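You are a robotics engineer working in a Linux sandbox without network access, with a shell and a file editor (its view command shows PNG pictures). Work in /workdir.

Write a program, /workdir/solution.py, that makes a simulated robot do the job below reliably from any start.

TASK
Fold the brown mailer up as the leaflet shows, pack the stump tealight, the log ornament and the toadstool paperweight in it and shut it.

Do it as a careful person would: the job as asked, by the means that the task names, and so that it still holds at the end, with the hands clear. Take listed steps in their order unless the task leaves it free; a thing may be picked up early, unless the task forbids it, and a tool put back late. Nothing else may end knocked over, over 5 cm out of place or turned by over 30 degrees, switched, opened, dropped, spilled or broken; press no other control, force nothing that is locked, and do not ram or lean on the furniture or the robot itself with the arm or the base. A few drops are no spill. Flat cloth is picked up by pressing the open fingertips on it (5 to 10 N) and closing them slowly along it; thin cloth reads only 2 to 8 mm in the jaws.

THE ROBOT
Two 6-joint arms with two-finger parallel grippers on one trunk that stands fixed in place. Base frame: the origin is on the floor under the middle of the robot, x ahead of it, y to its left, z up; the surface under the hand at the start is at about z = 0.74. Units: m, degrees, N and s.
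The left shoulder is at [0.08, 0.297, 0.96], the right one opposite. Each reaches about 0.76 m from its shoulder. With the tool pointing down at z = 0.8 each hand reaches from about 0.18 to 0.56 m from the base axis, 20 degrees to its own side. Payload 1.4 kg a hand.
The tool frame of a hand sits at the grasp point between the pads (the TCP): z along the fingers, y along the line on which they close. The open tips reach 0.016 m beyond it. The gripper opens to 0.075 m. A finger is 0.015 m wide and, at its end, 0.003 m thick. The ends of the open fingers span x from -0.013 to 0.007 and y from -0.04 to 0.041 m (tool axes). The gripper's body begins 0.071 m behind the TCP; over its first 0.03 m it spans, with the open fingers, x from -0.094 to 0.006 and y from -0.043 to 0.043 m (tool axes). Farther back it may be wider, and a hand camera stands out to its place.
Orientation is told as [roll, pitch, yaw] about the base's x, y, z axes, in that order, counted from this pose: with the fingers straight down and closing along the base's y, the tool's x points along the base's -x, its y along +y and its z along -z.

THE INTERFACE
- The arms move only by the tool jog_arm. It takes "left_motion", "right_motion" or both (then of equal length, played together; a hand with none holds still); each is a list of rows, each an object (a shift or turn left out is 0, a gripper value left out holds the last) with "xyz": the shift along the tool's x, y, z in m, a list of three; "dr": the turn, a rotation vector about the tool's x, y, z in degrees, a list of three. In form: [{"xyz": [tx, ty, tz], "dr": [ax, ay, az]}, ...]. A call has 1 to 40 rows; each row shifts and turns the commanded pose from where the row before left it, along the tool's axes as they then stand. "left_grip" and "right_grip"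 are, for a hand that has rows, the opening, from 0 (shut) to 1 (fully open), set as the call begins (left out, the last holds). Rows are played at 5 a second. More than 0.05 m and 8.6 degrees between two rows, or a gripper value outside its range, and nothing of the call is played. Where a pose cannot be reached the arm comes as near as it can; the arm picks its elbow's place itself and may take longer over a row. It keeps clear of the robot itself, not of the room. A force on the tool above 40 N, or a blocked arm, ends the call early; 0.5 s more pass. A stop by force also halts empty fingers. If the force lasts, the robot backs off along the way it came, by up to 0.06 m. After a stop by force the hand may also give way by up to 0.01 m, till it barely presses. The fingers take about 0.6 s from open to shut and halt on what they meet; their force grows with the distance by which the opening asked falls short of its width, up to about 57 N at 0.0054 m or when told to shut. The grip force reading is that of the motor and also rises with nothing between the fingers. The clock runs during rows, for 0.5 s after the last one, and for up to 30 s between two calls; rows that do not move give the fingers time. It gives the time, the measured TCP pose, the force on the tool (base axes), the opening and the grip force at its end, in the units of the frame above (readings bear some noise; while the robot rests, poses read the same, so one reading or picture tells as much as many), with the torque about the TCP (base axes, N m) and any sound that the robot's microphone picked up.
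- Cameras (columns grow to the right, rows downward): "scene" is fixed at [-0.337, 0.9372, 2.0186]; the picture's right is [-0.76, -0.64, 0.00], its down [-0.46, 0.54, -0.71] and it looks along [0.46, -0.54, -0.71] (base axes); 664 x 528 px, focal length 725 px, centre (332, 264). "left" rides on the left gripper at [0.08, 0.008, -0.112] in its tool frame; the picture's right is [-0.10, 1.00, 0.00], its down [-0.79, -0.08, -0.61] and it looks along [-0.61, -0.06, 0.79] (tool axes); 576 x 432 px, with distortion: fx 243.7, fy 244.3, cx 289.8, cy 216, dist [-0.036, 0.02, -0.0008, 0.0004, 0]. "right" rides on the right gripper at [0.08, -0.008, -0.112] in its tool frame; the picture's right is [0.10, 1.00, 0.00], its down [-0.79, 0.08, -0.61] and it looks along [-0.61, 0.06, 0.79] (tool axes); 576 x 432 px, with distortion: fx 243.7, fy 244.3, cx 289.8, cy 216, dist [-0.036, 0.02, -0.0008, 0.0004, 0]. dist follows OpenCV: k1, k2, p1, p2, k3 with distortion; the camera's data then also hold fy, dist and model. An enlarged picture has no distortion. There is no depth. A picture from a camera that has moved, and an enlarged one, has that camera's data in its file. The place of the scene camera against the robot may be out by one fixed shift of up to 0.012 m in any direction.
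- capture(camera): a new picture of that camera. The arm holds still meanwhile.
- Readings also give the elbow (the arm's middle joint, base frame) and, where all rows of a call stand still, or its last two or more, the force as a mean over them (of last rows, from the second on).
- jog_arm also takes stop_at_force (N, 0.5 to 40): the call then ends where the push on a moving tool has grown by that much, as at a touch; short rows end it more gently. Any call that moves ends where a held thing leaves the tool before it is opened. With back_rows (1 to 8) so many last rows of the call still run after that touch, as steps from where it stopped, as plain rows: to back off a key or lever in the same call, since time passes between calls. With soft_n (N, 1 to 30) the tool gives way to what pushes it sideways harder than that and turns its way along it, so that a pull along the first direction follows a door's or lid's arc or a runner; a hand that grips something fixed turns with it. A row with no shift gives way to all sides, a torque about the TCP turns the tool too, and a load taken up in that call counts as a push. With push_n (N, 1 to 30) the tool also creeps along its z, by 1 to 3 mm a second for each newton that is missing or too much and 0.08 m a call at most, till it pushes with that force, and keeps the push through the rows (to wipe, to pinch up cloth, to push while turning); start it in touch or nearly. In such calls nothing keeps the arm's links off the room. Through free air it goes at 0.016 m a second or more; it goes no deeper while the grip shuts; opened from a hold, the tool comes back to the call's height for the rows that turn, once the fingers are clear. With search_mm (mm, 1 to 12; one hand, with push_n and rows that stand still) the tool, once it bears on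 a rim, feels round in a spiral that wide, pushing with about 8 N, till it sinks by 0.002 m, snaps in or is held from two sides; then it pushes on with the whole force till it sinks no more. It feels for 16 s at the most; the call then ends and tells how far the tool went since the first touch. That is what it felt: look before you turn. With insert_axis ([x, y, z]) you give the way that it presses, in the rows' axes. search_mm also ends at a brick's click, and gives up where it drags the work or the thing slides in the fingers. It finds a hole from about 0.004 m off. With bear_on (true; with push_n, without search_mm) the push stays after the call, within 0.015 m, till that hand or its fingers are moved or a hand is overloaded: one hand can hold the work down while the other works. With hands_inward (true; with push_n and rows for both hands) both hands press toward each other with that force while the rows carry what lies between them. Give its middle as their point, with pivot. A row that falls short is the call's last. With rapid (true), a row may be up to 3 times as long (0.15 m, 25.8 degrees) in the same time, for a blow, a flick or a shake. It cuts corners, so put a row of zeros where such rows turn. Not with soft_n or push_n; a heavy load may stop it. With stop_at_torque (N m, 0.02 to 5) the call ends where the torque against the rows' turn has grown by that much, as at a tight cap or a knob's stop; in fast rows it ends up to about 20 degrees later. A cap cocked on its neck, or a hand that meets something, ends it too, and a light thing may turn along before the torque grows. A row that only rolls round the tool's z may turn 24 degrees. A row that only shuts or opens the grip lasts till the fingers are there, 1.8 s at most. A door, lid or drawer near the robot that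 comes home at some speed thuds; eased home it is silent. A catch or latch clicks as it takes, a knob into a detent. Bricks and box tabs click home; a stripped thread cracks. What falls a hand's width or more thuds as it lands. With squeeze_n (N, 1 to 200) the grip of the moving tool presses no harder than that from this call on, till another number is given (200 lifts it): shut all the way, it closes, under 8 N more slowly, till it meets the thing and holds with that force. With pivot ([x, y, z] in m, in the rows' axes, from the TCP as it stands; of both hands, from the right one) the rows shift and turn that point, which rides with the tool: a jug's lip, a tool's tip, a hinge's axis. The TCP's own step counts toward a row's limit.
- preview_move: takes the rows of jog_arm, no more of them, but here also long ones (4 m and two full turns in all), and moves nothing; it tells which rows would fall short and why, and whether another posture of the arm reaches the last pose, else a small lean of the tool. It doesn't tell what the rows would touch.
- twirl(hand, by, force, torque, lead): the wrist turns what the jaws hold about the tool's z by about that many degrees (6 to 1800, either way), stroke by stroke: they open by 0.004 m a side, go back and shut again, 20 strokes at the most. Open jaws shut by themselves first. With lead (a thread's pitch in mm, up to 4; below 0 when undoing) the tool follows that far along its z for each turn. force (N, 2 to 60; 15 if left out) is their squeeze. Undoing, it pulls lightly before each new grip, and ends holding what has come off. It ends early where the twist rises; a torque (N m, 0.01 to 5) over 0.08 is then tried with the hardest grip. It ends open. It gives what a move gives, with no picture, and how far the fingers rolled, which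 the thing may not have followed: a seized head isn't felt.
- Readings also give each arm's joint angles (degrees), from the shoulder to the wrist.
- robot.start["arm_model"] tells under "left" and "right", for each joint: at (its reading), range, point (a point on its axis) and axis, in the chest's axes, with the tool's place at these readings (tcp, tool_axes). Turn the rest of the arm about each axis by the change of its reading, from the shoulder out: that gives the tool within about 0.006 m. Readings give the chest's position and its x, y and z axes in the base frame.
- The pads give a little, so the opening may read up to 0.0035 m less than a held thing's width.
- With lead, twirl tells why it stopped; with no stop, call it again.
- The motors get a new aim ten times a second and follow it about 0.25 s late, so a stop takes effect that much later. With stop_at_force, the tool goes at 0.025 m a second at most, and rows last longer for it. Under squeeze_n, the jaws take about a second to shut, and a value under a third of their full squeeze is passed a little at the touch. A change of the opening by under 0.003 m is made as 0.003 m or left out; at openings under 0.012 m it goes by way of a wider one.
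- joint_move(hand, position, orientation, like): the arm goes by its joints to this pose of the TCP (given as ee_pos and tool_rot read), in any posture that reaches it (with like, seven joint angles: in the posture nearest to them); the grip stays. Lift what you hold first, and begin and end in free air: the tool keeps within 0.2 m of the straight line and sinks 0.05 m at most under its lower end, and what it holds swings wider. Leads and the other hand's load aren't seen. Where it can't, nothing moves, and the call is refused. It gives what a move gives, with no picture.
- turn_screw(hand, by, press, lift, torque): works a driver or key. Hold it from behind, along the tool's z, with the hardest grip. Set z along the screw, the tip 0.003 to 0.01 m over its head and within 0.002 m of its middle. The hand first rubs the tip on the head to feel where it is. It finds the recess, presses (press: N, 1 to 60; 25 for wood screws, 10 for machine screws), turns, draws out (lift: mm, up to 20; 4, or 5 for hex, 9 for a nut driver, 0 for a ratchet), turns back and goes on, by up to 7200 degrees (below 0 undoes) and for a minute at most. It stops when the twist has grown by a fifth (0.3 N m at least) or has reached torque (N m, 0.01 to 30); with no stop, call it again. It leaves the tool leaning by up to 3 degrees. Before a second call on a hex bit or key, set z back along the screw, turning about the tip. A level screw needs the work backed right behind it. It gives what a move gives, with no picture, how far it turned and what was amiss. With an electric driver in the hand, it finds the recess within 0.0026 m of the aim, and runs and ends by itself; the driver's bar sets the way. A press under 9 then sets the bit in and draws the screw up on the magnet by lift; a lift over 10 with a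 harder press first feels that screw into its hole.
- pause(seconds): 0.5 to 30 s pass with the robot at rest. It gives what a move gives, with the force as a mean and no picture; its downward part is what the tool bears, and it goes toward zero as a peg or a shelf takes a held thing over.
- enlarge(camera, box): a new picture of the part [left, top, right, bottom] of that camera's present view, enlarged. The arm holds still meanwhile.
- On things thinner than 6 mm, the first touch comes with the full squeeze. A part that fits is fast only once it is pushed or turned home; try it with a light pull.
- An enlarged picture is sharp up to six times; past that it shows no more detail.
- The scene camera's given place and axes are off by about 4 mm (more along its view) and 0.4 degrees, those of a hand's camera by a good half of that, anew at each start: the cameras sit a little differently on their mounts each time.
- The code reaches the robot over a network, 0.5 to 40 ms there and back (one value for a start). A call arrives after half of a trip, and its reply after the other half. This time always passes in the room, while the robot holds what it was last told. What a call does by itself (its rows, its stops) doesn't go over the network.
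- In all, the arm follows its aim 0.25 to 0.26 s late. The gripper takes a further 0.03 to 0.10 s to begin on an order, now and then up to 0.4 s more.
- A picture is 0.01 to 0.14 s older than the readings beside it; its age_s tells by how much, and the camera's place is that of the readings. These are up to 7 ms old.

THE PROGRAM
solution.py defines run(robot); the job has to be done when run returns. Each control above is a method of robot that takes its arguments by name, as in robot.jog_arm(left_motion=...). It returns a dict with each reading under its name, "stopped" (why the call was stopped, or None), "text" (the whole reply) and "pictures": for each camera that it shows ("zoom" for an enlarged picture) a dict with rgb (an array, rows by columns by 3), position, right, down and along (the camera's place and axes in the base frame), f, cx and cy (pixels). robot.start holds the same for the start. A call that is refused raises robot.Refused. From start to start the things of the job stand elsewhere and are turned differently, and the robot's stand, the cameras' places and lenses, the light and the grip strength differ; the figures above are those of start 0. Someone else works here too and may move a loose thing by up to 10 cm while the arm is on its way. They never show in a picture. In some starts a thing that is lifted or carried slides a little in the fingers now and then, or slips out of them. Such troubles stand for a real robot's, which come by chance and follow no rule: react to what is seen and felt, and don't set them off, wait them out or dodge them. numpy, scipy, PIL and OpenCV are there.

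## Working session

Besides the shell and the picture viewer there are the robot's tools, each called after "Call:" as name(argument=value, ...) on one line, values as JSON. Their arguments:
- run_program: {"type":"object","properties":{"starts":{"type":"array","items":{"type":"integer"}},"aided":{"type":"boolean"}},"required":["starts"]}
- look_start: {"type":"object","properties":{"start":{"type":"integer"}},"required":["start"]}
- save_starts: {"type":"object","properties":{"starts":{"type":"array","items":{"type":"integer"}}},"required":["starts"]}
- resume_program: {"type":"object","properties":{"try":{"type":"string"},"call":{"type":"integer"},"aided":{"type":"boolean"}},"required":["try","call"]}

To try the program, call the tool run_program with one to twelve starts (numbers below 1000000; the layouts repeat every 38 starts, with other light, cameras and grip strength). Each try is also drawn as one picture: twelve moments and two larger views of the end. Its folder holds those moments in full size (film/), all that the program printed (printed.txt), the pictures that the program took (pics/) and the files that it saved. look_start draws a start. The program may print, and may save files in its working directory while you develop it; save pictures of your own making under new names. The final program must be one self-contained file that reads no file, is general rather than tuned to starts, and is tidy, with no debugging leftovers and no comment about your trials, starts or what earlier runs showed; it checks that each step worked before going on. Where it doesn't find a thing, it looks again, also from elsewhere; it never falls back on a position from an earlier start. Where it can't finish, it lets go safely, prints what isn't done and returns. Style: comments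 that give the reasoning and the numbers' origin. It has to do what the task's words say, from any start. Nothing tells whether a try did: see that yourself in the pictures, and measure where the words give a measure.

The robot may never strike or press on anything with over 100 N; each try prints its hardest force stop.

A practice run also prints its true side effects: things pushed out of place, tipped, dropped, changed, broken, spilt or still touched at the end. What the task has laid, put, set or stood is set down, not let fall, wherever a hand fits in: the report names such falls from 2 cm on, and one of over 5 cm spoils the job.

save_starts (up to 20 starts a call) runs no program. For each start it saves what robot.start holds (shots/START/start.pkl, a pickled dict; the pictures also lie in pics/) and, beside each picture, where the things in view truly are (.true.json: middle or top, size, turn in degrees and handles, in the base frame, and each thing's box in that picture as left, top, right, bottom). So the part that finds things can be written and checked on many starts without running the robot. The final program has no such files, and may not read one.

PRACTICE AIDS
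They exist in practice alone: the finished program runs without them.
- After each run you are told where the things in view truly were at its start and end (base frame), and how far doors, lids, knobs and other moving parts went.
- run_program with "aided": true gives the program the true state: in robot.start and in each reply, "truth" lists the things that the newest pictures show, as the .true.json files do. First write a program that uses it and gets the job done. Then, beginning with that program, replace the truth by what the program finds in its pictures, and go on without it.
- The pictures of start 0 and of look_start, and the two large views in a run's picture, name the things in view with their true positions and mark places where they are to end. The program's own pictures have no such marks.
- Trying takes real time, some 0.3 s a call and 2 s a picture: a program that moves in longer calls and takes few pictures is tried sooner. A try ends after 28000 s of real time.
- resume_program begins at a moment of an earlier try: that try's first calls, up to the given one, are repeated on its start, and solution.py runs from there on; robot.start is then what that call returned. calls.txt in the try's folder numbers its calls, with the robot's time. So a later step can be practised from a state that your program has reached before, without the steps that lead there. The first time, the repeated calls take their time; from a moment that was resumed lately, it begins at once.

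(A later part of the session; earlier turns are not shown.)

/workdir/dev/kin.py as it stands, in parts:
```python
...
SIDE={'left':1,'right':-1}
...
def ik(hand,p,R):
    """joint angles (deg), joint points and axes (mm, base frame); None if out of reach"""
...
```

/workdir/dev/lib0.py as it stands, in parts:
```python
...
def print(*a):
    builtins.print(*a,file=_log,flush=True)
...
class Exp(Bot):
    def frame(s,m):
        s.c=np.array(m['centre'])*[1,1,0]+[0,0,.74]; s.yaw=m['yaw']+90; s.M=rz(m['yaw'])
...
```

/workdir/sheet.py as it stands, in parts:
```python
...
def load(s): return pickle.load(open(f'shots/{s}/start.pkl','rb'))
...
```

```bash
cd /workdir && cat fit0.py fit2.py dev/e5.py dev/e4.py mont.py rect.py
```

```text
import sys;sys.path.insert(0,'dev')
from mailer import *
import pickle,model
from scipy.ndimage import map_coordinates,gaussian_filter1d
np.set_printoptions(precision=2,suppress=True,linewidth=200)
def proj(pic,d):
    x=d[...,0]/d[...,2];y=d[...,1]/d[...,2]
    if 'dist' in pic:
        k1,k2,p1,p2,k3=pic['dist']; r2=np.minimum(x*x+y*y,4); g=1+k1*r2+k2*r2*r2
        x,y=x*g+2*p1*x*y+p2*(r2+2*x*x), y*g+p1*(r2+2*y*y)+2*p2*x*y
    return np.stack([pic['f']*x+pic['cx'],pic.get('fy',pic['f'])*y+pic['cy']],-1)
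P=np.concatenate([e[0][e[2]] for e in EDGES.values()]);N=np.concatenate([e[1][e[2]] for e in EDGES.values()])
P=np.c_[P,np.full(len(P),3.)];N=np.c_[N,np.zeros(len(N))]
def mpose(tr):
    d={t['name'][13:]:t for t in tr}; m=d['']; yaw=m['yaw']; c=np.array(m['centre'][:2])*1000
    ref={'front wall':(0,-53.9),'back wall':(0,54),'lid':(0,113),'right inner wall':(159.05,0),'left inner wall':(-159.05,0),'right wall top':(152.3,0),'left wall top':(-152.3,0),'right outer wall':(93.3,0),'left outer wall':(-93.3,0),'tuck flap':(0,217.8)}
    ref.update({a+b+' ear':(89.8*s,84.2*t) for a,s in(('right',1),('left',-1)) for b,t in((' front',-1),(' back',1))})
    A=np.array([ref[k] for k in ref if k in d]);B=np.array([d[k]['pivot'][:2] for k in ref if k in d])*1000
    a=A-A.mean(0);b=B-B.mean(0); yaw=np.degrees(np.arctan2((a[:,0]*b[:,1]-a[:,1]*b[:,0]).sum(),(a*b).sum()))
    c=B.mean(0)-rz(yaw)[:2,:2]@A.mean(0)
    return rz(yaw),np.r_[c,740.]
def fit(pic,Rc,c,mask):
    """Rc,c camera in mailer frame"""
    im=pic['rgb'].astype(np.float32); f=im[...,0]-im[...,2]; H,W=f.shape
    lr=np.log((im[...,0]+4)/(im[...,2]+4)); lr=cv2.GaussianBlur(lr,(0,0),1.5)
    g=np.median(lr[mask>0]); cls=np.clip((lr-g)/.2,-1,1); cls[mask>0]=0
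    def look(Rc,c,Q):
        d=(Q-c)@Rc; uv=proj(pic,d); ok=(d[:,2]>20)&(uv[:,0]>3)&(uv[:,0]<W-4)&(uv[:,1]>3)&(uv[:,1]<H-4)
        return uv,ok
    best=(-1e9,)
    for a in np.arange(-9,9.1,1.5):
      for b in np.arange(-9,9.1,1.5):
        for r in (-4,0,4):
            R=Rc@Rot.from_rotvec([a,b,r],degrees=True).as_matrix(); s=0
            for sg in(1,-1):
                uv,ok=look(R,c,P[::3]-sg*N[::3]*7); s+=sg*cls[uv[ok,1].astype(int),uv[ok,0].astype(int)].sum()
            if s>best[0]: best=(s,R)
    Rc=best[1]
    for rng in (24,16,16,10,10,6,6,4,3,3,3):
        fb=cv2.GaussianBlur(f,(0,0),max(.7,rng/10))
        uv,ok=look(Rc,c,P); T=np.cross(N,[0,0,1.]); t=look(Rc,c,P+T*.5)[0]-uv; n=look(Rc,c,P+N*.5)[0]-uv
        t/=np.linalg.norm(t,axis=1)[:,None]; m=t@[[0,-1],[1,0]]; m*=np.sign((m*n).sum(1))[:,None]
        ok[ok]&=mask[uv[ok,1].astype(int),uv[ok,0].astype(int)]==0
        s=np.arange(-rng,rng+.1,.5); S=uv[ok,None]+m[ok,None]*s[None,:,None]
        pr=sum(map_coordinates(fb,[S[...,1]+t[ok,None,1]*k,S[...,0]+t[ok,None,0]*k],order=1,mode='nearest') for k in(-1.5,0,1.5))/3
        gr=-gaussian_filter1d(pr,1.2,axis=1,order=1)*2
        i=np.argmax(gr*np.exp(-.5*(s/rng)**2),1).clip(1,len(s)-2); k=np.arange(len(i))
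        for _ in range(2): i=(i+np.sign(gr[k,i+1]-gr[k,i-1]).astype(int)*(np.maximum(gr[k,i+1],gr[k,i-1])>gr[k,i])).clip(1,len(s)-2)
        a,b,cc=gr[k,i-1],gr[k,i],gr[k,i+1]; off=s[i]+.5*np.clip(.5*(a-cc)/np.minimum(a-2*b+cc,-1e-6),-1,1)
        w=np.clip(b/np.percentile(b,70),0,1)**2
        J=np.stack([((look(Rc@Rot.from_rotvec(e[3:],degrees=True).as_matrix(),c+e[:3],P[ok])[0]-uv[ok])*m[ok]).sum(1)/.01 for e in np.eye(6)*.01],1)
        x=np.zeros(6)
        for _ in range(6):
            r=off-J@x; ww=w/(1+(r/max(.6,rng/6))**2)**2
            Hh=J.T@(J*ww[:,None]); x=np.linalg.solve(Hh+np.eye(6)*.05,J.T@(ww*off))
        Rc=Rc@Rot.from_rotvec(x[3:],degrees=True).as_matrix(); c=c+x[:3]
    r=off-J@x
    return Rc,c,Hh,dict(uv=uv[ok],m=m[ok],r=r,w=ww,idx=np.where(ok)[0],scale=(n[ok]*m[ok]).sum(1)*2)
if __name__=='__main__':
  out={}
  for s in (20,22,8):
    D=pickle.load(open(f'runs/010_start{s}/cal.pkl','rb'))
    tr={}
    for d in D: tr.update({t['name']:t for t in d['r']['truth']})
    M,mc=mpose(tr.values()); ims=[]; out[s]=[]
    for d in D:
        pic=d['pic'];h=d['h'];r=d['r']
        R=Rot.from_euler('xyz',r[h+'_tool_rot'],degrees=True).as_matrix()@R0; p=np.array(r[h+'_ee_pos'])*1000
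        Rc=np.stack([pic['right'],pic['down'],pic['along']],1); U,_,V=np.linalg.svd(Rc); Rc=U@V; c=pic['position']*1000
        mask=np.zeros(pic['rgb'].shape[:2],np.uint8)
        for g in model.gripper(0,h)[:6]:
            dd=(g@R.T+p-c)@Rc; dd[:,2]=np.maximum(dd[:,2],10); cv2.fillConvexPoly(mask,cv2.convexHull(proj(pic,dd).astype(np.int32)),1)
        mask=cv2.dilate(mask,np.ones((17,17)))
        R2,c2,Hh,o=fit(pic,M.T@Rc,M.T@(c-mc),mask)
        good=o['w']>.2
        Rt=M@R2@Rc.T@R; pt=M@R2@Rc.T@(p-c)+M@c2+mc
        print(s,h[0],good.sum(),len(good),'rms %.2f'%np.sqrt(np.mean(o['r'][good]**2)),'dp',pt-p,'dr',Rot.from_matrix(Rt@R.T).as_rotvec(degrees=True),'sd',np.sqrt(np.diag(np.linalg.inv(Hh+np.eye(6)*1e-3)))[:3].max().round(2)) if s==22 else 0
        out[s].append(dict(h=h,p=p,R=R,c=c,Rc=Rc,ct=M@c2+mc,Rct=M@R2,H=Hh,M=M,o=o,cmd=d['cmd']))
        im=pic['rgb'][:,:,::-1].copy()
        for uv,w in zip(o['uv'],o['w']): cv2.circle(im,tuple(np.round(uv).astype(int).tolist()),2,(0,255,0) if w>.2 else (0,0,255),-1)
        ims.append(cv2.resize(im,None,fx=.45,fy=.45,interpolation=cv2.INTER_AREA))
    if s==22: cv2.imwrite('v/a.png',np.vstack([np.hstack(ims[k:k+7]) for k in range(0,42,7)]))
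  pickle.dump(out,open('fits.pkl','wb'))
from fit0 import *
from scipy.optimize import least_squares
out=pickle.load(open('fits.pkl','rb'))
def grav(q,Pt,Ax,p,R):
    ms=[(1.47,(Pt[1]+Pt[2])/2,1),(.98,(Pt[2]+Pt[3])/2,2),(.47,(Pt[3]+Pt[4])/2,3),(.4,Pt[4],4),(.75,p+R@[-40,0,-100],5)]
    return np.array([sum(np.cross(c-Pt[j],[0,0,-9.81*m])@Ax[j] for m,c,k in ms if k>=j)/1000 for j in range(6)])
def rv(v): return cv2.Rodrigues(np.radians(np.asarray(v,float)))[0]
G={'q':[3]*6,'cam':[1.5,1.5,2.5,.2,.2,.2],'m':[.5,.5,.3,.2],'g':[.2,.2,1,1,2],'k':[1]*6,'b':[.1]*6,'s':[.2]*3,'t':[.5,.5,2,2,2],'l':[1.5]*3,'f':[.005,.005,1,1],'h':[.3]*12,'a':[.3]*5}
def predict(d,X):
    q,Pt,Ax=d['ik']; dq=X['q'].copy(); t=d['t']
    if 'g' in X: dq[1:]+=X['g']*t[1:]
    if 'k' in X: dq+=X['k']*np.radians(q-[0,40,90,50,0,0])
    if 'b' in X: dq+=X['b']*d['dir']
    if 's' in X: dq[3:]+=X['s']*np.tanh(t[3:]/.05)
    if 'h' in X: dq+=X['h'][:6]*np.sin(np.radians(q))+X['h'][6:]*np.cos(np.radians(q))
    R=np.eye(3);tt=np.zeros(3)
    if 't' in X: R=rv([*X['t'][:2],0]); tt=Pt[0]-R@Pt[0]+X['t'][2:]
    for j in range(6):
        Q=rv(Ax[j]*dq[j]); tt=tt+R@(Pt[j]-Q@Pt[j]); R=R@Q
        if 'a' in X and j<5:
            n=np.cross(Ax[j],Ax[j+1]) if j in(0,3,4) else Pt[j+1]-Pt[j]; Q=rv(n/np.linalg.norm(n)*X['a'][j]); tt=tt+R@(Pt[j+1]-Q@Pt[j+1]); R=R@Q
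        if 'l' in X and j in(1,2,3): e=Pt[j+1]-Pt[j]; tt=tt+R@e/np.linalg.norm(e)*X['l'][j-1]
    tip=R@(d['p']+d['R'][:,2]*16)+tt
    c=R@(d['c']+d['Rc']@X['cam'][:3])+tt; Rc=R@d['Rc']@rv(X['cam'][3:])
    Q=rz(X['m'][3]); o=np.array([400,50,0])
    return Q@(c-o)+o+X['m'][:3],Q@Rc,tip
def solve(D,keys):
    sd=np.concatenate([G[k] for k in keys]); ix=np.cumsum([0]+[len(G[k]) for k in keys])
    def un(x): return {k:x[a:b] for k,a,b in zip(keys,ix,ix[1:])}
    def err(d,X):
        c,Rc,_=predict(d,X); return np.r_[d['M'].T@(d['ct']-c),np.degrees(cv2.Rodrigues(Rc.T@d['Rct'])[0][:,0])]
    def f(x): X=un(x); return np.concatenate([d['L']@err(d,X) for d in D]+[x/sd])
    s=least_squares(f,np.zeros(len(sd)),x_scale=sd,method='lm'); X=un(s.x)
    C=np.linalg.inv(s.jac.T@s.jac)
    return X,np.array([err(d,X) for d in D]),2*s.cost+np.linalg.slogdet(s.jac.T@s.jac*np.outer(sd,sd))[1],(s.fun[:6*len(D)].reshape(-1,6)**2).sum(1),un(np.sqrt(np.diag(C)))
sets=[]
for s in out:
    for h in SIDE:
        D=[d for d in out[s] if d['h']==h]; qp=None
        for d in D:
            d['ik']=ik(h,d['p'],d['R']); q=d['ik'][0]; d['dir']=np.sign(q-qp) if qp is not None else q*0; qp=q; d['t']=grav(*d['ik'],d['p'],d['R'])
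            d['L']=np.linalg.cholesky(np.linalg.inv(np.linalg.inv(d['H']+1e-4*np.eye(6))+np.diag([.2]*3+[.05]*3)**2)).T
        chi=solve(D,['q','cam','m','g','t'])[3]; D=[d for d,c in zip(D,chi) if c<8*np.median(chi)]
        sets.append((s,h,D))
print([len(x[2]) for x in sets])
for ex in ('','g','k','b','s','t','l','h','a','gt','gtb','gtbk','gtbs','gtbl','gtbh','gtba'):
    R=[solve(D,['q','cam','m']+list(ex)) for s,h,D in sets]
    print(ex.ljust(6),np.array([r[2] for r in R]).round(0),round(sum(r[2] for r in R)))
    if ex=='gtb':
        for r in R: print('   ',*[k+str(v) for k,v in r[0].items()],'rms',np.sqrt((r[1]**2).mean(0)))
        print('sd',R[0][4])
def run(robot):
    b=Exp(robot); b.frame(mailer(robot.start)); T=b.T
    rng=np.random.default_rng(1); data=[]
    park={'left':([.3,.42,.95],R0),'right':([.3,-.42,.95],R0)}
    for h in('right','left'):
        o='left' if h=='right' else 'right'; sg=1 if h=='right' else -1
        first=True;prev=None;n=0
        while n<22:
            a=np.array([rng.uniform(-80,180)*sg,rng.uniform(-100,120),rng.uniform(25,110),sg*rng.uniform(-45,110),rng.uniform(-10,35),rng.uniform(-35,35)])
            if prev is not None and abs(a[3]-prev[3])>45: continue
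            p,R=T(*a)
            if margin(h,p*1000,R)<8: continue
            prev=a;n+=1
            kw={h:[(p,R)]}
            if first: kw[o]=[park[o]]; kw[h]=[(b.cmd[h][0]*[1,1,0]+[0,0,.95],R0)]*8+kw[h]
            first=False
            r=b.go(**kw,step=.04,turn=8.5,rest=1,lg=0 if 'left' in kw else None,rg=0 if 'right' in kw else None)
            pic=robot.capture(camera=h)['pictures'][h]
            data.append(dict(h=h,pic=pic,r={k:v for k,v in r.items() if k not in('pictures',)},cmd=b.cmd[h]))
    pickle.dump(data,open('cal.pkl','wb'))
def run(robot):
    b=Exp(robot); b.frame(mailer(robot.start))
    (front if b.c[1]>.05 else side)(robot,b)
def front(robot,b):
    T=b.T
    A=np.array([0.002,.0125,.016])
    b.tip=lambda h,tip=None: Exp.tip(b,h,A if h=='right' else TIP)
    def arc(th,r,roll=-20,u=-25): return T(u,-54-r*np.cos(np.radians(th)),1.5+r*np.sin(np.radians(th)),90,25,roll,A)
    b.mv('up',left=[T(-25,40,80,-80,30,-15)],right=[T(-25,-122,80,90,25,-20,A)],lg=0,rg=.333)
    robot.capture(camera='scene')
    b.mv('down',left=[T(-25,40,10,-80,30,-15),T(-25,40,-14,-80,30,-15)],right=[T(-25,-122,10,90,25,-20,A),T(-25,-122,-4,90,25,-20,A)])
    b.mv('in',right=[T(-25,-96,-4,90,25,-20,A)],step=.007)
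    b.mv('lift',right=[arc(t,42) for t in (5,15,25,35,45)],step=.008)
    b.zoom(0,-90,20,.09)
    b.mv('lift',right=[arc(t,42) for t in (55,65,75)],step=.008)
    b.mv('off',right=[arc(70,80),arc(30,90)])
    r=robot.pause(seconds=1); print(angles(r))
    for th in (75,90,105,120,135):
        if not angles(r): return
        b.mv('push%d'%th,right=[arc(10,75,-35,40),arc(12,50,-35,40)]+[arc(t,48,-35,40) for t in range(30,th+1,15)],step=.015)
        b.zoom(0,-70,20,.09)
        r=b.mv('back',right=[arc(t,48,-35,40) for t in range(th,15,-15)]+[arc(15,75,-35,40)],step=.025)
    r=robot.pause(seconds=5); print(angles(r))
def side(robot,b):
    T=b.T
    A=np.array([0,-.0125,.016])
    b.tip=lambda h,tip=None: Exp.tip(b,h,A if h=='right' else TIP)
    def arc(th,r,roll=20): return T(93+r*np.cos(np.radians(th)),0,1.5+r*np.sin(np.radians(th)),0,0,roll,A)
    b.mv('up',left=[T(-40,0,80,-70,30)],right=[T(230,0,80,0,0,20,A)],lg=0,rg=.333)
    robot.capture(camera='scene')
    b.mv('down',left=[T(-40,0,10,-70,30),T(-40,0,-12,-70,30)],right=[T(230,0,10,0,0,20,A),T(230,0,-4,0,0,20,A)])
    b.mv('in',right=[T(200,0,-4,0,0,20,A)],step=.007)
    b.mv('lift',right=[arc(t,108) for t in (5,10,15,20)],step=.008)
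    b.mv('lift',right=[arc(t,110) for t in (25,30,35,40)],step=.008)
    b.zoom(150,0,20,.12)
    b.mv('lift',right=[arc(t,110) for t in (45,50,55,60)],step=.008)
    r=b.mv('off',right=[arc(55,150),arc(10,150)])
    for th in (75,90,105,120):
        if not angles(r): return
        b.mv('push%d'%th,right=[arc(5,130,40),arc(12,50,40)]+[arc(t,48,40) for t in range(30,th+1,15)],step=.015)
        b.zoom(120,0,40,.12)
        r=b.mv('back',right=[arc(t,48,40) for t in range(th,15,-15)]+[arc(5,130,40)],step=.025)
    r=robot.pause(seconds=5); print(angles(r))
import sys,cv2,numpy as np,glob
# usage: mont.py run cols gain scale pics...
def mont(files,cols,gain=1,scale=1,out='v/a.png'):
    t=[]
    for f in files:
        im=cv2.imread(f); im=(255*np.clip(im/255.*gain,0,1)**0.8).astype(np.uint8)
        im=cv2.resize(im,(int(664*scale),int(528*scale)),interpolation=cv2.INTER_AREA)
        cv2.putText(im,f.split('/')[-1][:-4],(4,16),0,.5,(0,255,255),1); t.append(im)
    while len(t)%cols: t.append(t[0]*0)
    cv2.imwrite(out,np.vstack([np.hstack(t[k:k+cols]) for k in range(0,len(t),cols)]))
if __name__=='__main__':
    run=sorted(glob.glob('runs/*'))[-1] if sys.argv[1]=='last' else glob.glob('runs/'+sys.argv[1]+'*')[0]
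    fs=[]
    for p in sys.argv[5:]: fs+=sorted(f for f in glob.glob(run+'/'+(p if '/' in p else 'pics/'+p)+'*.png') if '/000_' not in f or p.startswith('000'))
    mont(fs,int(sys.argv[2]),float(sys.argv[3]),float(sys.argv[4]))
import json,numpy as np,cv2,pickle
def proj(cam,P):
    d=P-np.array(cam['position']); x=d@np.array(cam['right']); y=d@np.array(cam['down']); z=d@np.array(cam['along'])
    x=x/z;y=y/z
    if 'dist' in cam:
        k1,k2,p1,p2,k3=cam['dist']; r2=x*x+y*y; g=1+k1*r2+k2*r2*r2+k3*r2**3
        x,y=x*g+2*p1*x*y+p2*(r2+2*x*x), y*g+p1*(r2+2*y*y)+2*p2*x*y
    return np.stack([cam['f']*x+cam['cx'],cam.get('fy',cam['f'])*y+cam['cy']],-1)
def truth(s):
    d={}
    for c in ['scene','left','right']:
        for t in json.load(open(f'/workdir/shots/{s}/pics/000_{c}.true.json'))['things']:
            d[t['name']]=t
    return d
if __name__=='__main__':
    ims=[]
    for s in range(38):
        cam=pickle.load(open(f'shots/{s}/start.pkl','rb'))['pictures']['scene']
        xs=np.arange(0.9,0.0,-0.004); ys=np.arange(0.65,-0.55,-0.004)
        Y,X=np.meshgrid(ys,xs); P=np.stack([X,Y,np.full_like(X,0.741)],-1)
        uv=proj(cam,P).astype(np.float32)
        im=cv2.remap(cam['rgb'],uv[...,0],uv[...,1],cv2.INTER_LINEAR)
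        im=np.clip(im*1.4,0,255).astype(np.uint8)
        for x in (0.2,0.4,0.6,0.8): im[int((0.9-x)/0.004),::4]=255
        for y in (-.3,0,.3): im[::4,int((0.65-y)/0.004)]=255
        cv2.putText(im,str(s),(5,20),0,.7,(255,255,0),2)
        ims.append(im)
    while len(ims)<42: ims.append(ims[0]*0)
    cv2.imwrite('v/a.png',np.vstack([np.hstack(ims[k:k+6]) for k in range(0,42,6)])[:,:,::-1])
    cam=json.load(open('runs/003_start2/pics/006_zoom.json')); im=cv2.imread('runs/003_start2/pics/006_zoom.png')
    a=np.radians(108);R=np.array([[np.cos(a),-np.sin(a),0],[np.sin(a),np.cos(a),0],[0,0,1]])
    U,V=np.meshgrid(np.arange(-.24,.24,.0004),np.arange(.3,-.14,-.0004))
    P=np.stack([U,V,U*0+.002],-1)@R.T+[.54,-.048,.741]
    uv=proj(cam,P).astype(np.float32)
    cv2.imwrite('v/b.png',np.clip(cv2.remap(im,uv[...,0],uv[...,1],cv2.INTER_CUBIC)*2.0,0,255))
```

View /workdir/start0/pics/000_scene.png

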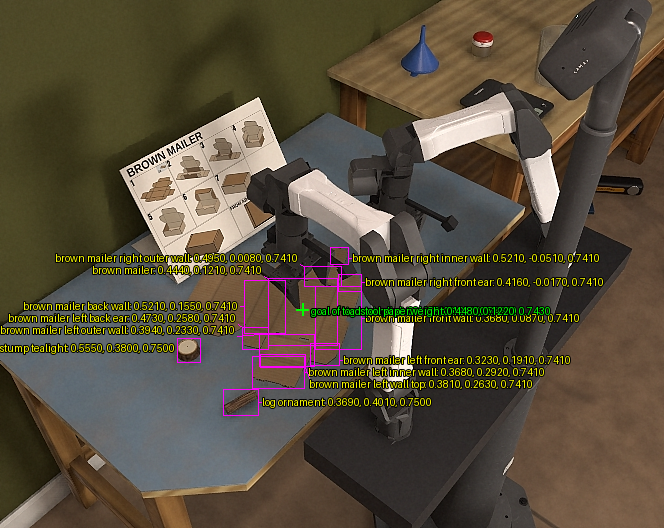

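```bash
cd /workdir && ls v pics shots/0 shots/0/pics runs runs/010_start20 && cat shots/0/pics/*scene*.true.json | head -c 6000
```

```text
pics:

runs:
003_start2
004_start20
005_start20
006_start20
007_start20
008_start20
009_start20
009_start22
010_start20
010_start22
010_start8

runs/010_start20:
cal.pkl
calls.txt
film
film.png
log.txt
pics
printed.txt
solution.py

shots/0:
pics
start.pkl

shots/0/pics:
000_left.json
000_left.png
000_left.true.json
000_right.json
000_right.png
000_right.true.json
000_scene.json
000_scene.png
000_scene.true.json

v:
a.png
b.png
scenes0.png
scenes1.png
scenes2.png
scenes3.png
scenes4.png
scenes5.png
scenes6.png
{"time_s": 0.0, "things": [{"name": "brown mailer", "centre": [0.444, 0.121, 0.741], "size": [0.186, 0.108, 0.003], "yaw": -66.0, "tilt": 0, "foot_top_z": [0.74, 0.743], "box": [268, 278, 337, 345]}, {"name": "stump tealight", "centre": [0.555, 0.38, 0.75], "size": [0.051, 0.051, 0.02], "yaw": -37.0, "tilt": 0, "foot_top_z": [0.74, 0.76], "box": [177, 338, 200, 362]}, {"name": "brown mailer inside", "top": [0.448, 0.122, 0.743], "size": [0.142, 0.081], "yaw": -66.0}, {"name": "log ornament", "centre": [0.369, 0.401, 0.75], "size": [0.07, 0.021, 0.02], "yaw": -105.0, "tilt": 0, "foot_top_z": [0.74, 0.76], "box": [223, 389, 258, 415]}, {"name": "toadstool paperweight", "centre": [0.46, -0.317, 0.75], "size": [0.046, 0.045, 0.02], "yaw": 6.0, "tilt": 0, "foot_top_z": [0.74, 0.76]}, {"name": "brown mailer front wall", "centre": [0.368, 0.087, 0.741], "moves": "turns", "axis": [-0.41, 0.91, 0.0], "pivot": [0.395, 0.099, 0.741], "now": 0.0, "shut_open": [90.0, 0.0], "box": [315, 286, 361, 349]}, {"name": "brown mailer right front ear", "centre": [0.416, -0.017, 0.741], "handles": [[0.427, -0.032, 0.741]], "moves": "turns", "axis": [-0.91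, -0.41, 0.0], "pivot": [0.404, 0.004, 0.741], "now": -0.0, "shut_open": [90.0, 0.0], "box": [338, 274, 361, 291]}, {"name": "brown mailer left front ear", "centre": [0.323, 0.191, 0.741], "handles": [[0.319, 0.209, 0.741]], "moves": "turns", "axis": [0.91, 0.41, 0.0], "pivot": [0.331, 0.168, 0.741], "now": -0.0, "shut_open": [90.0, 0.0], "box": [310, 343, 339, 365]}, {"name": "brown mailer left inner wall", "centre": [0.368, 0.292, 0.741], "handles": [[0.359, 0.312, 0.741]], "moves": "turns", "axis": [0.91, 0.41, 0.0], "pivot": [0.379, 0.266, 0.741], "now": 0.0, "shut_open": [90.0, 0.0], "box": [252, 356, 304, 388]}, {"name": "brown mailer left wall top", "centre": [0.381, 0.263, 0.741], "moves": "turns", "axis": [0.91, 0.41, 0.0], "pivot": [0.382, 0.26, 0.741], "now": 0.0, "shut_open": [90.0, 0.0], "box": [260, 354, 305, 367]}, {"name": "brown mailer left outer wall", "centre": [0.394, 0.233, 0.741], "moves": "turns", "axis": [0.91, 0.41, 0.0], "pivot": [0.406, 0.206, 0.741], "now": -0.0, "shut_open": [90.0, 0.0], "box": [259, 334, 314, 366]}, {"name": "brown mailer right outer wall", "centre": [0.495, 0.008, 0.741], "moves": "turns", "axis": [-0.91, -0.41, 0.0], "pivot": [0.483, 0.036, 0.741], "now": -0.0, "shut_open": [90.0, 0.0], "box": [304, 266, 341, 286]}, {"name": "brown mailer right wall top", "centre": [0.508, -0.022, 0.741], "moves": "turns", "axis": [-0.91, -0.41, 0.0], "pivot": [0.507, -0.018, 0.741], "now": 0.0, "shut_open": [90.0, 0.0]}, {"name": "brown mailer right inner wall", "centre": [0.521, -0.051, 0.741], "handles": [[0.53, -0.07, 0.741]], "moves": "turns", "axis": [-0.91, -0.41, 0.0], "pivot": [0.509, -0.025, 0.741], "now": 0.0, "shut_open": [90.0, 0.0], "box": [330, 247, 348, 264]}, {"name": "brown mailer left back ear", "centre": [0.473, 0.258,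 0.741], "handles": [[0.462, 0.273, 0.741]], "moves": "turns", "axis": [0.91, 0.41, 0.0], "pivot": [0.485, 0.237, 0.741], "now": 0.0, "shut_open": [90.0, 0.0], "box": [242, 327, 268, 349]}, {"name": "brown mailer back wall", "centre": [0.521, 0.155, 0.741], "moves": "turns", "axis": [0.41, -0.91, 0.0], "pivot": [0.494, 0.143, 0.741], "now": -0.0, "shut_open": [90.0, 0.0], "box": [244, 280, 285, 333]}]}
```

```bash
cd /workdir && ls runs/003_start2/pics | head -40; python3 mont.py 003 3 1.5 0.8 '00[1-9]_zoom'
```

```text
000_left.json
000_left.png
000_right.json
000_right.png
000_scene.json
000_scene.png
001_zoom.json
001_zoom.png
002_zoom.json
002_zoom.png
003_zoom.json
003_zoom.png
004_zoom.json
004_zoom.png
005_zoom.json
005_zoom.png
006_zoom.json
006_zoom.png
```

View /workdir/v/a.png

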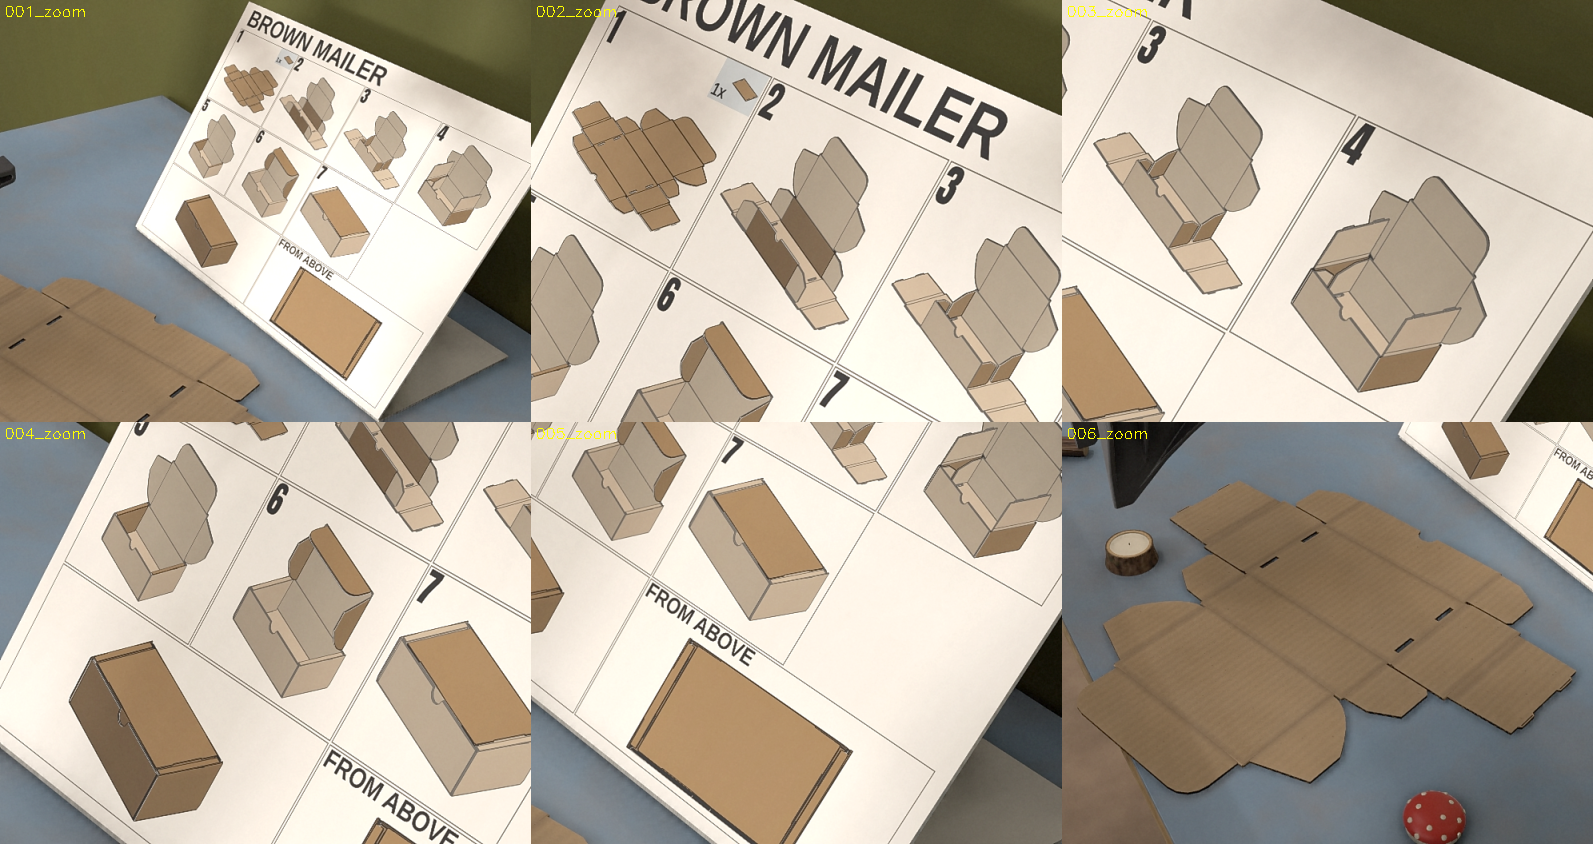

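```bash
cd /workdir && cat > fit3.py <<'E'
import sys;sys.path.insert(0,'dev')
from kin import *
import pickle
np.set_printoptions(precision=2,suppress=True,linewidth=200)
def grav(q,Pt,Ax,p,R):
    ms=[(1.47,(Pt[1]+Pt[2])/2,1),(.98,(Pt[2]+Pt[3])/2,2),(.47,(Pt[3]+Pt[4])/2,3),(.4,Pt[4],4),(.75,p+R@[-40,0,-100],5)]
    return np.array([sum(np.cross(c-Pt[j],[0,0,-9.81*m])@Ax[j] for m,c,k in ms if k>=j)/1000 for j in range(6)])
out=pickle.load(open('fits.pkl','rb'))
for s in out:
  for h in SIDE:
    D=[d for d in out[s] if d['h']==h]; E=[];S=[];T=[];DP=[]
    pc=None
    for d in D:
        k=ik(h,d['p'],d['R']); qc=ik(h,d['cmd'][0]*1000,d['cmd'][1])[0]
        if pc is not None:
            pp=d['cmd'][0]*1000*.9+.1*pc[0]*1000; RR=d['cmd'][1]@Rot.from_rotvec(Rot.from_matrix(d['cmd'][1].T@pc[1]).as_rotvec()*.1).as_matrix()
            S.append(np.tanh((qc-ik(h,pp,RR)[0])/.3));E.append(k[0]-qc);T.append(grav(*k,d['p'],d['R']));DP.append(d['p']-d['cmd'][0]*1000)
        pc=d['cmd']
    E,S,T=map(np.array,(E,S,T)); o=[]
    for j in range(6):
        A=np.c_[S[:,j],T[:,j],np.ones(len(E))]; c=np.linalg.lstsq(A,E[:,j],rcond=1e-6)[0]; o.append('%5.2f %5.2f %5.2f (%.2f/%.2f)'%(*c,np.std(E[:,j]-A@c),np.std(E[:,j])))
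    print(s,h[0],' | '.join(o),np.mean(DP,0),np.std(DP,0))
E
python3 fit3.py; python3 - <<'E'
import pickle
D=pickle.load(open('/workdir/runs/010_start20/cal.pkl','rb'))
print(D[3]['r']['text']); print({k:v for k,v in D[3]['pic'].items() if k!='rgb'})
E
```

```text
20 l  0.50  0.00  5.29 (2.72/2.76) | -1.54  1.82 -17.04 (5.14/5.89) | -1.84 -19.07 84.70 (8.62/11.30) |  3.53  9.73  7.20 (7.97/8.45) | -1.69 -5.74  0.97 (3.69/3.92) |  0.63 23.34 11.91 (3.28/3.33) [ 1.09 50.48 18.45] [14.78  9.49  7.21]
20 r -0.07  0.00 -0.01 (0.21/0.22) | -0.48  0.09 -0.86 (0.41/0.57) | -0.15 -0.05  0.19 (0.75/0.76) | -0.11 -0.74  0.36 (0.48/0.54) | -0.26  0.13  0.07 (0.11/0.29) | -0.13 -0.06 -0.00 (0.23/0.26) [-0.58 -0.34 -0.25] [1.57 1.75 3.27]
22 l -0.05  0.00  0.00 (0.13/0.14) | -0.45 -0.01  0.20 (0.22/0.47) | -0.12  0.12 -0.57 (0.37/0.39) | -0.22 -0.20 -0.02 (0.32/0.38) | -0.26 -0.41 -0.04 (0.12/0.25) | -0.22  5.84 -0.01 (0.15/0.28) [-0.11 -0.24 -0.07] [1.87 0.96 2.89]
22 r -0.14  0.00  0.05 (0.21/0.25) | -0.51  0.03 -0.23 (0.29/0.53) | -0.20 -0.01 -0.11 (0.42/0.46) | -0.20 -0.32  0.25 (0.24/0.30) | -0.31 -0.35 -0.04 (0.13/0.30) | -0.24  8.70  0.09 (0.21/0.34) [-0.15  0.07  0.58] [1.21 1.18 2.74]
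8 l -0.06  0.00 -0.07 (0.13/0.14) | -0.46  0.07 -0.76 (0.27/0.43) | -0.23 -0.24  1.60 (0.48/0.53) | -0.14  0.10 -0.23 (0.27/0.32) | -0.19  0.31 -0.06 (0.14/0.25) | -0.19 -5.06 -0.07 (0.13/0.24) [-1.34  0.08 -0.44] [2.1  1.94 3.14]
8 r -0.15  0.00  0.08 (0.08/0.16) | -0.51  0.01 -0.03 (0.26/0.54) | -0.22 -0.11  0.42 (0.44/0.48) | -0.25 -0.04  0.14 (0.32/0.39) | -0.21 -0.19 -0.00 (0.10/0.22) | -0.18 -0.67  0.01 (0.13/0.21) [-0.46  0.21 -0.05] [1.18 1.23 2.76]
time: 9.7
left_ee_pos: [0.2963, 0.4224, 0.9492]
left_tool_rot: [0.3, 0.3, 0.0]
left_contact_force: [0.0, -0.2, 0.0]
left_moment: [0.03, -0.01, 0.0]
left_width: 0.0
left_grasp_force: 42.3
left_joint angles: [-23.3, 7.9, 0.0, 103.1, 69.1, 90.4, -23.3]
left_elbow: [0.1119, 0.3221, 1.2208]
right_ee_pos: [0.4095, 0.1536, 0.8182]
right_tool_rot: [26.4, -16.9, -37.4]
right_contact_force: [-1.0, -0.4, 0.8]
right_moment: [0.01, 0.02, 0.0]
right_width: 0.0
right_grasp_force: 37.3
right_joint angles: [52.5, 51.6, 0.0, 71.9, 29.1, 105.0, 82.2]
right_elbow: [0.198, -0.12, 1.1239]
right joints allow a turn about the tool's z of: [30.0, -200.0]
chest position: [0.0, 0.0002, 0.96]
chest axes: [[1.0, 0.0, 0.0], [0.0, 1.0, 0.0], [0.0, 0.0, 1.0]]
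{'position': array([0.2923, 0.1721, 0.8878]), 'right': array([0.365 , 0.8427, 0.3958]), 'down': array([ 0.3389, -0.5162,  0.7865]), 'along': array([ 0.8671, -0.153 , -0.474 ]), 'f': 243.7, 'cx': 289.8, 'cy': 216.0, 'fy': 244.3, 'dist': array([-0.036 ,  0.02  , -0.0008,  0.0004,  0.    ]), 'model': 'radial', 'age_s': 0.114}
```

```bash
cd /workdir && mkdir -p src && cat > src/a_geom.py <<'E'
import cv2
import numpy as np
from scipy.ndimage import gaussian_filter1d, map_coordinates

# Lengths are in mm and angles in degrees everywhere but at the robot's interface.

# ------------------------------------------------------------------ rotations

UP = np.array([0., 0., 1.])
DOWNWARD = np.diag([-1., 1., -1.])      # the tool's axes at roll = pitch = yaw = 0


def turn(vector):
    """Rotation matrix of a rotation vector."""
    return cv2.Rodrigues(np.radians(np.asarray(vector, float)))[0]


def turn_vector(R):
    return np.degrees(cv2.Rodrigues(np.ascontiguousarray(R))[0][:, 0])


def rx(angle):
    return turn((angle, 0, 0))


def ry(angle):
    return turn((0, angle, 0))


def rz(angle):
    return turn((0, 0, angle))


def cos(angle):
    return np.cos(np.radians(angle))


def sin(angle):
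    return np.sin(np.radians(angle))


def wrap(angle):
    return (angle + 180) % 360 - 180


def unit(v):
    return v / np.linalg.norm(v, axis=-1, keepdims=True)


def cross(a, b):
    """np.cross for single vectors, without its overhead."""
    return np.array([a[1] * b[2] - a[2] * b[1], a[2] * b[0] - a[0] * b[2], a[0] * b[1] - a[1] * b[0]])


def attitude(yaw, lean=0, roll=0):
    """Tool axes. The fingers' fins point toward yaw and the camera sits opposite; lean
    swings the tips toward yaw, roll swings them toward yaw + 90."""
    return rz(yaw) @ rx(roll) @ ry(-lean) @ DOWNWARD


def blend(a, b, share):
    """The pose that lies this share of the way from a to b."""
    return a[0] + share * (b[0] - a[0]), a[1] @ turn(share * turn_vector(a[1].T @ b[1]))


# ------------------------------------------------------------------- the arms

HANDS = ('left', 'right')
SIDE = {'left': 1, 'right': -1}
# Link sizes and joint ranges are those of robot.start["arm_model"], the ranges less 2 degrees.
WRIST = np.array([-44., 0., -166.3])    # where the last two axes meet, in the tool frame
UPPER_ARM, FOREARM, WRIST_LINK = 264., 252.3, 74.
JOINT_RANGE = np.array([[-145, 145], [-88, 118], [2, 175], [-88, 88], [-88, 88], [-118, 118]])


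def joints(hand, p, R):
    """Angles, points and axes of the six joints for a tool pose; None if it is out of reach."""
    wrist = p + R @ WRIST
    foot = np.array([60., 300. * SIDE[hand], 960.])
    swing = np.arctan2(wrist[1] - foot[1], wrist[0] - foot[0])
    out = np.array([np.cos(swing), np.sin(swing), 0.])
    across = np.array([-out[1], out[0], 0.])
    z = R[:, 2]
    link_pitch = np.arctan2(z @ out, z[2]) % (2 * np.pi)
    link = np.sin(link_pitch) * out + np.cos(link_pitch) * UP
    fifth = cross(link, across)
    shoulder, fourth = foot + 20 * out, wrist - WRIST_LINK * link
    span = fourth - shoulder
    length = np.linalg.norm(span)
    cosine = (UPPER_ARM ** 2 + length ** 2 - FOREARM ** 2) / (2 * UPPER_ARM * length)
    if abs(cosine) > 1:
        return None
    upper_pitch = np.arctan2(span @ out, span[2]) - np.arccos(cosine)
    elbow = shoulder + UPPER_ARM * (np.sin(upper_pitch) * out + np.cos(upper_pitch) * UP)
    fore = fourth - elbow
    fore_pitch = np.arctan2(fore @ out, fore[2]) % (2 * np.pi) + np.radians(13.76)   # the forearm's crank
    spin = np.arctan2(-R[:, 0] @ cross(z, fifth), -R[:, 0] @ fifth)
    angles = np.degrees([swing, upper_pitch, fore_pitch - upper_pitch, link_pitch - fore_pitch,
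                         np.arcsin(np.clip(z @ across, -1, 1)), spin])
    return (angles, np.array([foot, shoulder, elbow, fourth, wrist, wrist]),
            np.array([UP, across, across, across, fifth, z]))


def joint_margin(hand, p, R):
    """Degrees left to the nearest joint limit."""
    solution = joints(hand, p, R)
    if solution is None:
        return -99.
    return np.minimum(solution[0] - JOINT_RANGE[:, 0], JOINT_RANGE[:, 1] - solution[0]).min()


def block(x0, x1, y0, y1, z0, z1):
    return np.array([[x, y, z] for x in (x0, x1) for y in (y0, y1) for z in (z0, z1)], float)


def fingers(opening):
    """The fingers and their carrier as convex pieces in the tool frame."""
    def cut(side, z, x0, x1, thickness):
        return [[x, side * (opening / 2 + y), z] for x in (x0, x1) for y in (0, thickness)]
    pieces = [block(-94, 6, -43, 43, -92, -68)]
    for s in (1, -1):
        pieces.append(np.array(cut(s, 16, -7, 5, 2.5) + cut(s, -10, -28, 6, 7) + cut(s, -42, -58, 6, 19), float))
        pieces.append(np.array(cut(s, -42, -58, 6, 19) + cut(s, -58, -96, 6, 19) + cut(s, -68, -96, 6, 19), float))
    return pieces


# ----------------------------------------------------------------- the mailer

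# The blank, measured on enlarged pictures of it lying flat. Its frame has the origin on the
# table under the middle of the base, u along the base's length and v toward the lid.
TABLE = 740.
CARD = 3.


def cut_blank():
    """name: (parent panel, a point of the crease, its axis, outline), parents first."""
    def symmetric(half):
        return half + [(-u, v) for u, v in half][::-1]
    ear = [(89.8, 56.5), (137, 56.5), (141, 60.5), (141, 95.5), (116, 110.5), (89.8, 110.5)]
    wing = [(82.2, 116), (90, 116), (98, 119.5), (106, 125), (119, 139), (133, 160), (133, 194), (82.2, 211)]
    outer = [(93.3, -55.3), (152.3, -55.3), (152.3, 55.3), (93.3, 55.3)]
    top = [(152.3, -52), (159, -51.5), (159, 51.5), (152.3, 52)]
    inner = [(159, -51.5), (217.5, -48.8), (217.5, 48.8), (159, 51.5)]
    tuck = [(78, 218), (78, 249), (76.3, 257.4), (71.6, 264.6), (64.4, 269.3), (56, 271)]
    front = [(3.5, -103.5), (8, -107), (10, -113), (91.3, -113), (91.3, -54)]
    panels = {'base': (None, (0, 0), (0, 0), symmetric([(93.3, -54), (93.3, 54)])),
              'front': ('base', (0, -54), (-1, 0), symmetric(front)),
              'back': ('base', (0, 54), (1, 0), symmetric([(91.3, 54), (91.3, 113)])),
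              'lid': ('back', (0, 113), (1, 0), symmetric([(82.5, 113), (82.5, 218)])),
              'tuck': ('lid', (0, 218), (1, 0), symmetric(tuck))}
    for end, s in (('+', 1), ('-', -1)):
        for name, parent, crease, outline, flip in (
                ('front ear', 'front', 89.8, ear, -1), ('back ear', 'back', 89.8, ear, 1),
                ('wing', 'lid', 82.2, wing, 1), ('outer', 'base', 93.3, outer, 1),
                ('top', 'outer' + end, 152.3, top, 1), ('inner', 'top' + end, 159, inner, 1)):
            panels[name + end] = (parent, (s * crease, 0), (0, -s), [(s * u, flip * v) for u, v in outline][::s * flip])
    return {name: (parent, np.array([*point, 0.]), np.array([*axis, 0.]), np.array(outline, float))
            for name, (parent, point, axis, outline) in panels.items()}


PANELS = cut_blank()
CREASES = list(PANELS)[1:]
SLOTS = [np.array([(u - 2.2, v - 11), (u - 2.2, v + 11), (u + 2.2, v + 11), (u + 2.2, v - 11)])
         for u in (-87.3, 87.3) for v in (-28.5, 28.5)]


def fold(angles):
    """Per panel the (R, t) that carries a point of the flat blank's mid-plane into the mailer's frame."""
    placed = {'base': (np.eye(3), UP * CARD / 2)}
    for name in CREASES:
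        parent, point, axis, _ = PANELS[name]
        (R, t), Q = placed[parent], turn(axis * angles.get(name, 0))
        placed[name] = R @ Q, R @ (point - Q @ point) + t
    return placed


def within(outline, points):
    a, b = outline[None], np.roll(outline, -1, 0)[None]
    x, y = points[:, :1], points[:, 1:2]
    with np.errstate(divide='ignore', invalid='ignore'):
        left_of = x < a[..., 0] + (y - a[..., 1]) * (b[..., 0] - a[..., 0]) / (b[..., 1] - a[..., 1])
    return (((a[..., 1] > y) != (b[..., 1] > y)) & left_of).sum(1) % 2 == 1


def rim(outline, step=4.):
    """Points along an anticlockwise outline, and the outward normal at each."""
    points, normals = [], []
    for a, b in zip(outline, np.roll(outline, -1, 0)):
        count = max(1, round(np.linalg.norm(b - a) / step))
        points += [a + (b - a) * (i + .5) / count for i in range(count)]
        normals += [unit(b - a) @ [[0, -1], [1, 0]]] * count
    return np.array(points), np.array(normals)


def cut_edges():
    """Per panel, points on its cut edges with their outward normals."""
    edges = {}
    for name, (*_, outline) in PANELS.items():
        points, normals = rim(outline)
        cut = ~np.any([within(other[3], points + .6 * normals) for other in PANELS.values()], 0)
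        if name.startswith('inner'):        # the tabs stand out of this edge
            cut &= ~((abs(points[:, 0]) > 217) & (abs(abs(points[:, 1]) - 29) < 12))
        parts = [(points[cut], normals[cut])] + [rim(slot) for slot in SLOTS if name == 'base']
        edges[name] = tuple(np.pad(np.concatenate(part), ((0, 0), (0, 1))) for part in zip(*parts))
    return edges


EDGES = cut_edges()
E
python3 - <<'E'
import sys;sys.path.insert(0,'/workdir/src')
from a_geom import *
print({k:len(v[0]) for k,v in EDGES.items()})
import pickle
S=pickle.load(open('/workdir/shots/0/start.pkl','rb'))
print(S.keys()); print(S['arm_model']['left'])
print({k:v for k,v in S['pictures']['scene'].items() if k!='rgb'})
E
```

```text
{'base': 60, 'front': 52, 'back': 8, 'lid': 8, 'tuck': 60, 'front ear+': 36, 'back ear+': 36, 'wing+': 38, 'outer+': 32, 'top+': 4, 'inner+': 42, 'front ear-': 36, 'back ear-': 36, 'wing-': 38, 'outer-': 32, 'top-': 4, 'inner-': 42}
dict_keys(['stopped', 'text', 'time', 'left_ee_pos', 'left_tool_rot', 'left_contact_force', 'left_moment', 'left_width', 'left_grasp_force', 'left_joint angles', 'left_elbow', 'right_ee_pos', 'right_tool_rot', 'right_contact_force', 'right_moment', 'right_width', 'right_grasp_force', 'right_joint angles', 'right_elbow', 'chest position', 'chest axes', 'pictures', 'arm_model'])
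{'at': [8.13, 3.28, 0.0, 92.08, 84.68, 89.75, 8.21], 'range': [[-148.0, 173.0], [-88.0, 118.0], [0.0, 0.0], [2.0, 175.0], [-88.0, 88.0], [2.0, 178.0], [-118.0, 118.0]], 'point': [[0.06, 0.3, -0.0409], [0.0798, 0.2971, 0.0], [0.0798, 0.2971, 0.0], [0.0947, 0.295, 0.2636], [0.3418, 0.2597, 0.3004], [0.3808, 0.2542, 0.2264], [0.3417, 0.2596, 0.1911]], 'axis': [[0.0, 0.0, -1.0], [0.1415, 0.9899, 0.0], [0.0, 0.0, 0.0], [0.1415, 0.9899, 0.0], [0.1415, 0.9899, 0.0], [0.9899, -0.1415, -0.0008], [0.0014, 0.0042, 1.0]], 'slides': [False, False, False, False, False, False, False], 'tcp': [0.2975, 0.259, 0.0602], 'tool_axes': [[-1.0, -0.0014, 0.0014], [-0.0014, 1.0, -0.0042], [-0.0014, -0.0042, -1.0]]}
{'position': array([-0.337 ,  0.9372,  2.0186]), 'right': array([-0.7647, -0.6444,  0.    ]), 'down': array([-0.4554,  0.5404, -0.7076]), 'along': array([ 0.456 , -0.5411, -0.7066]), 'f': 725.3, 'cx': 332.0, 'cy': 264.0, 'age_s': 0.092}
```

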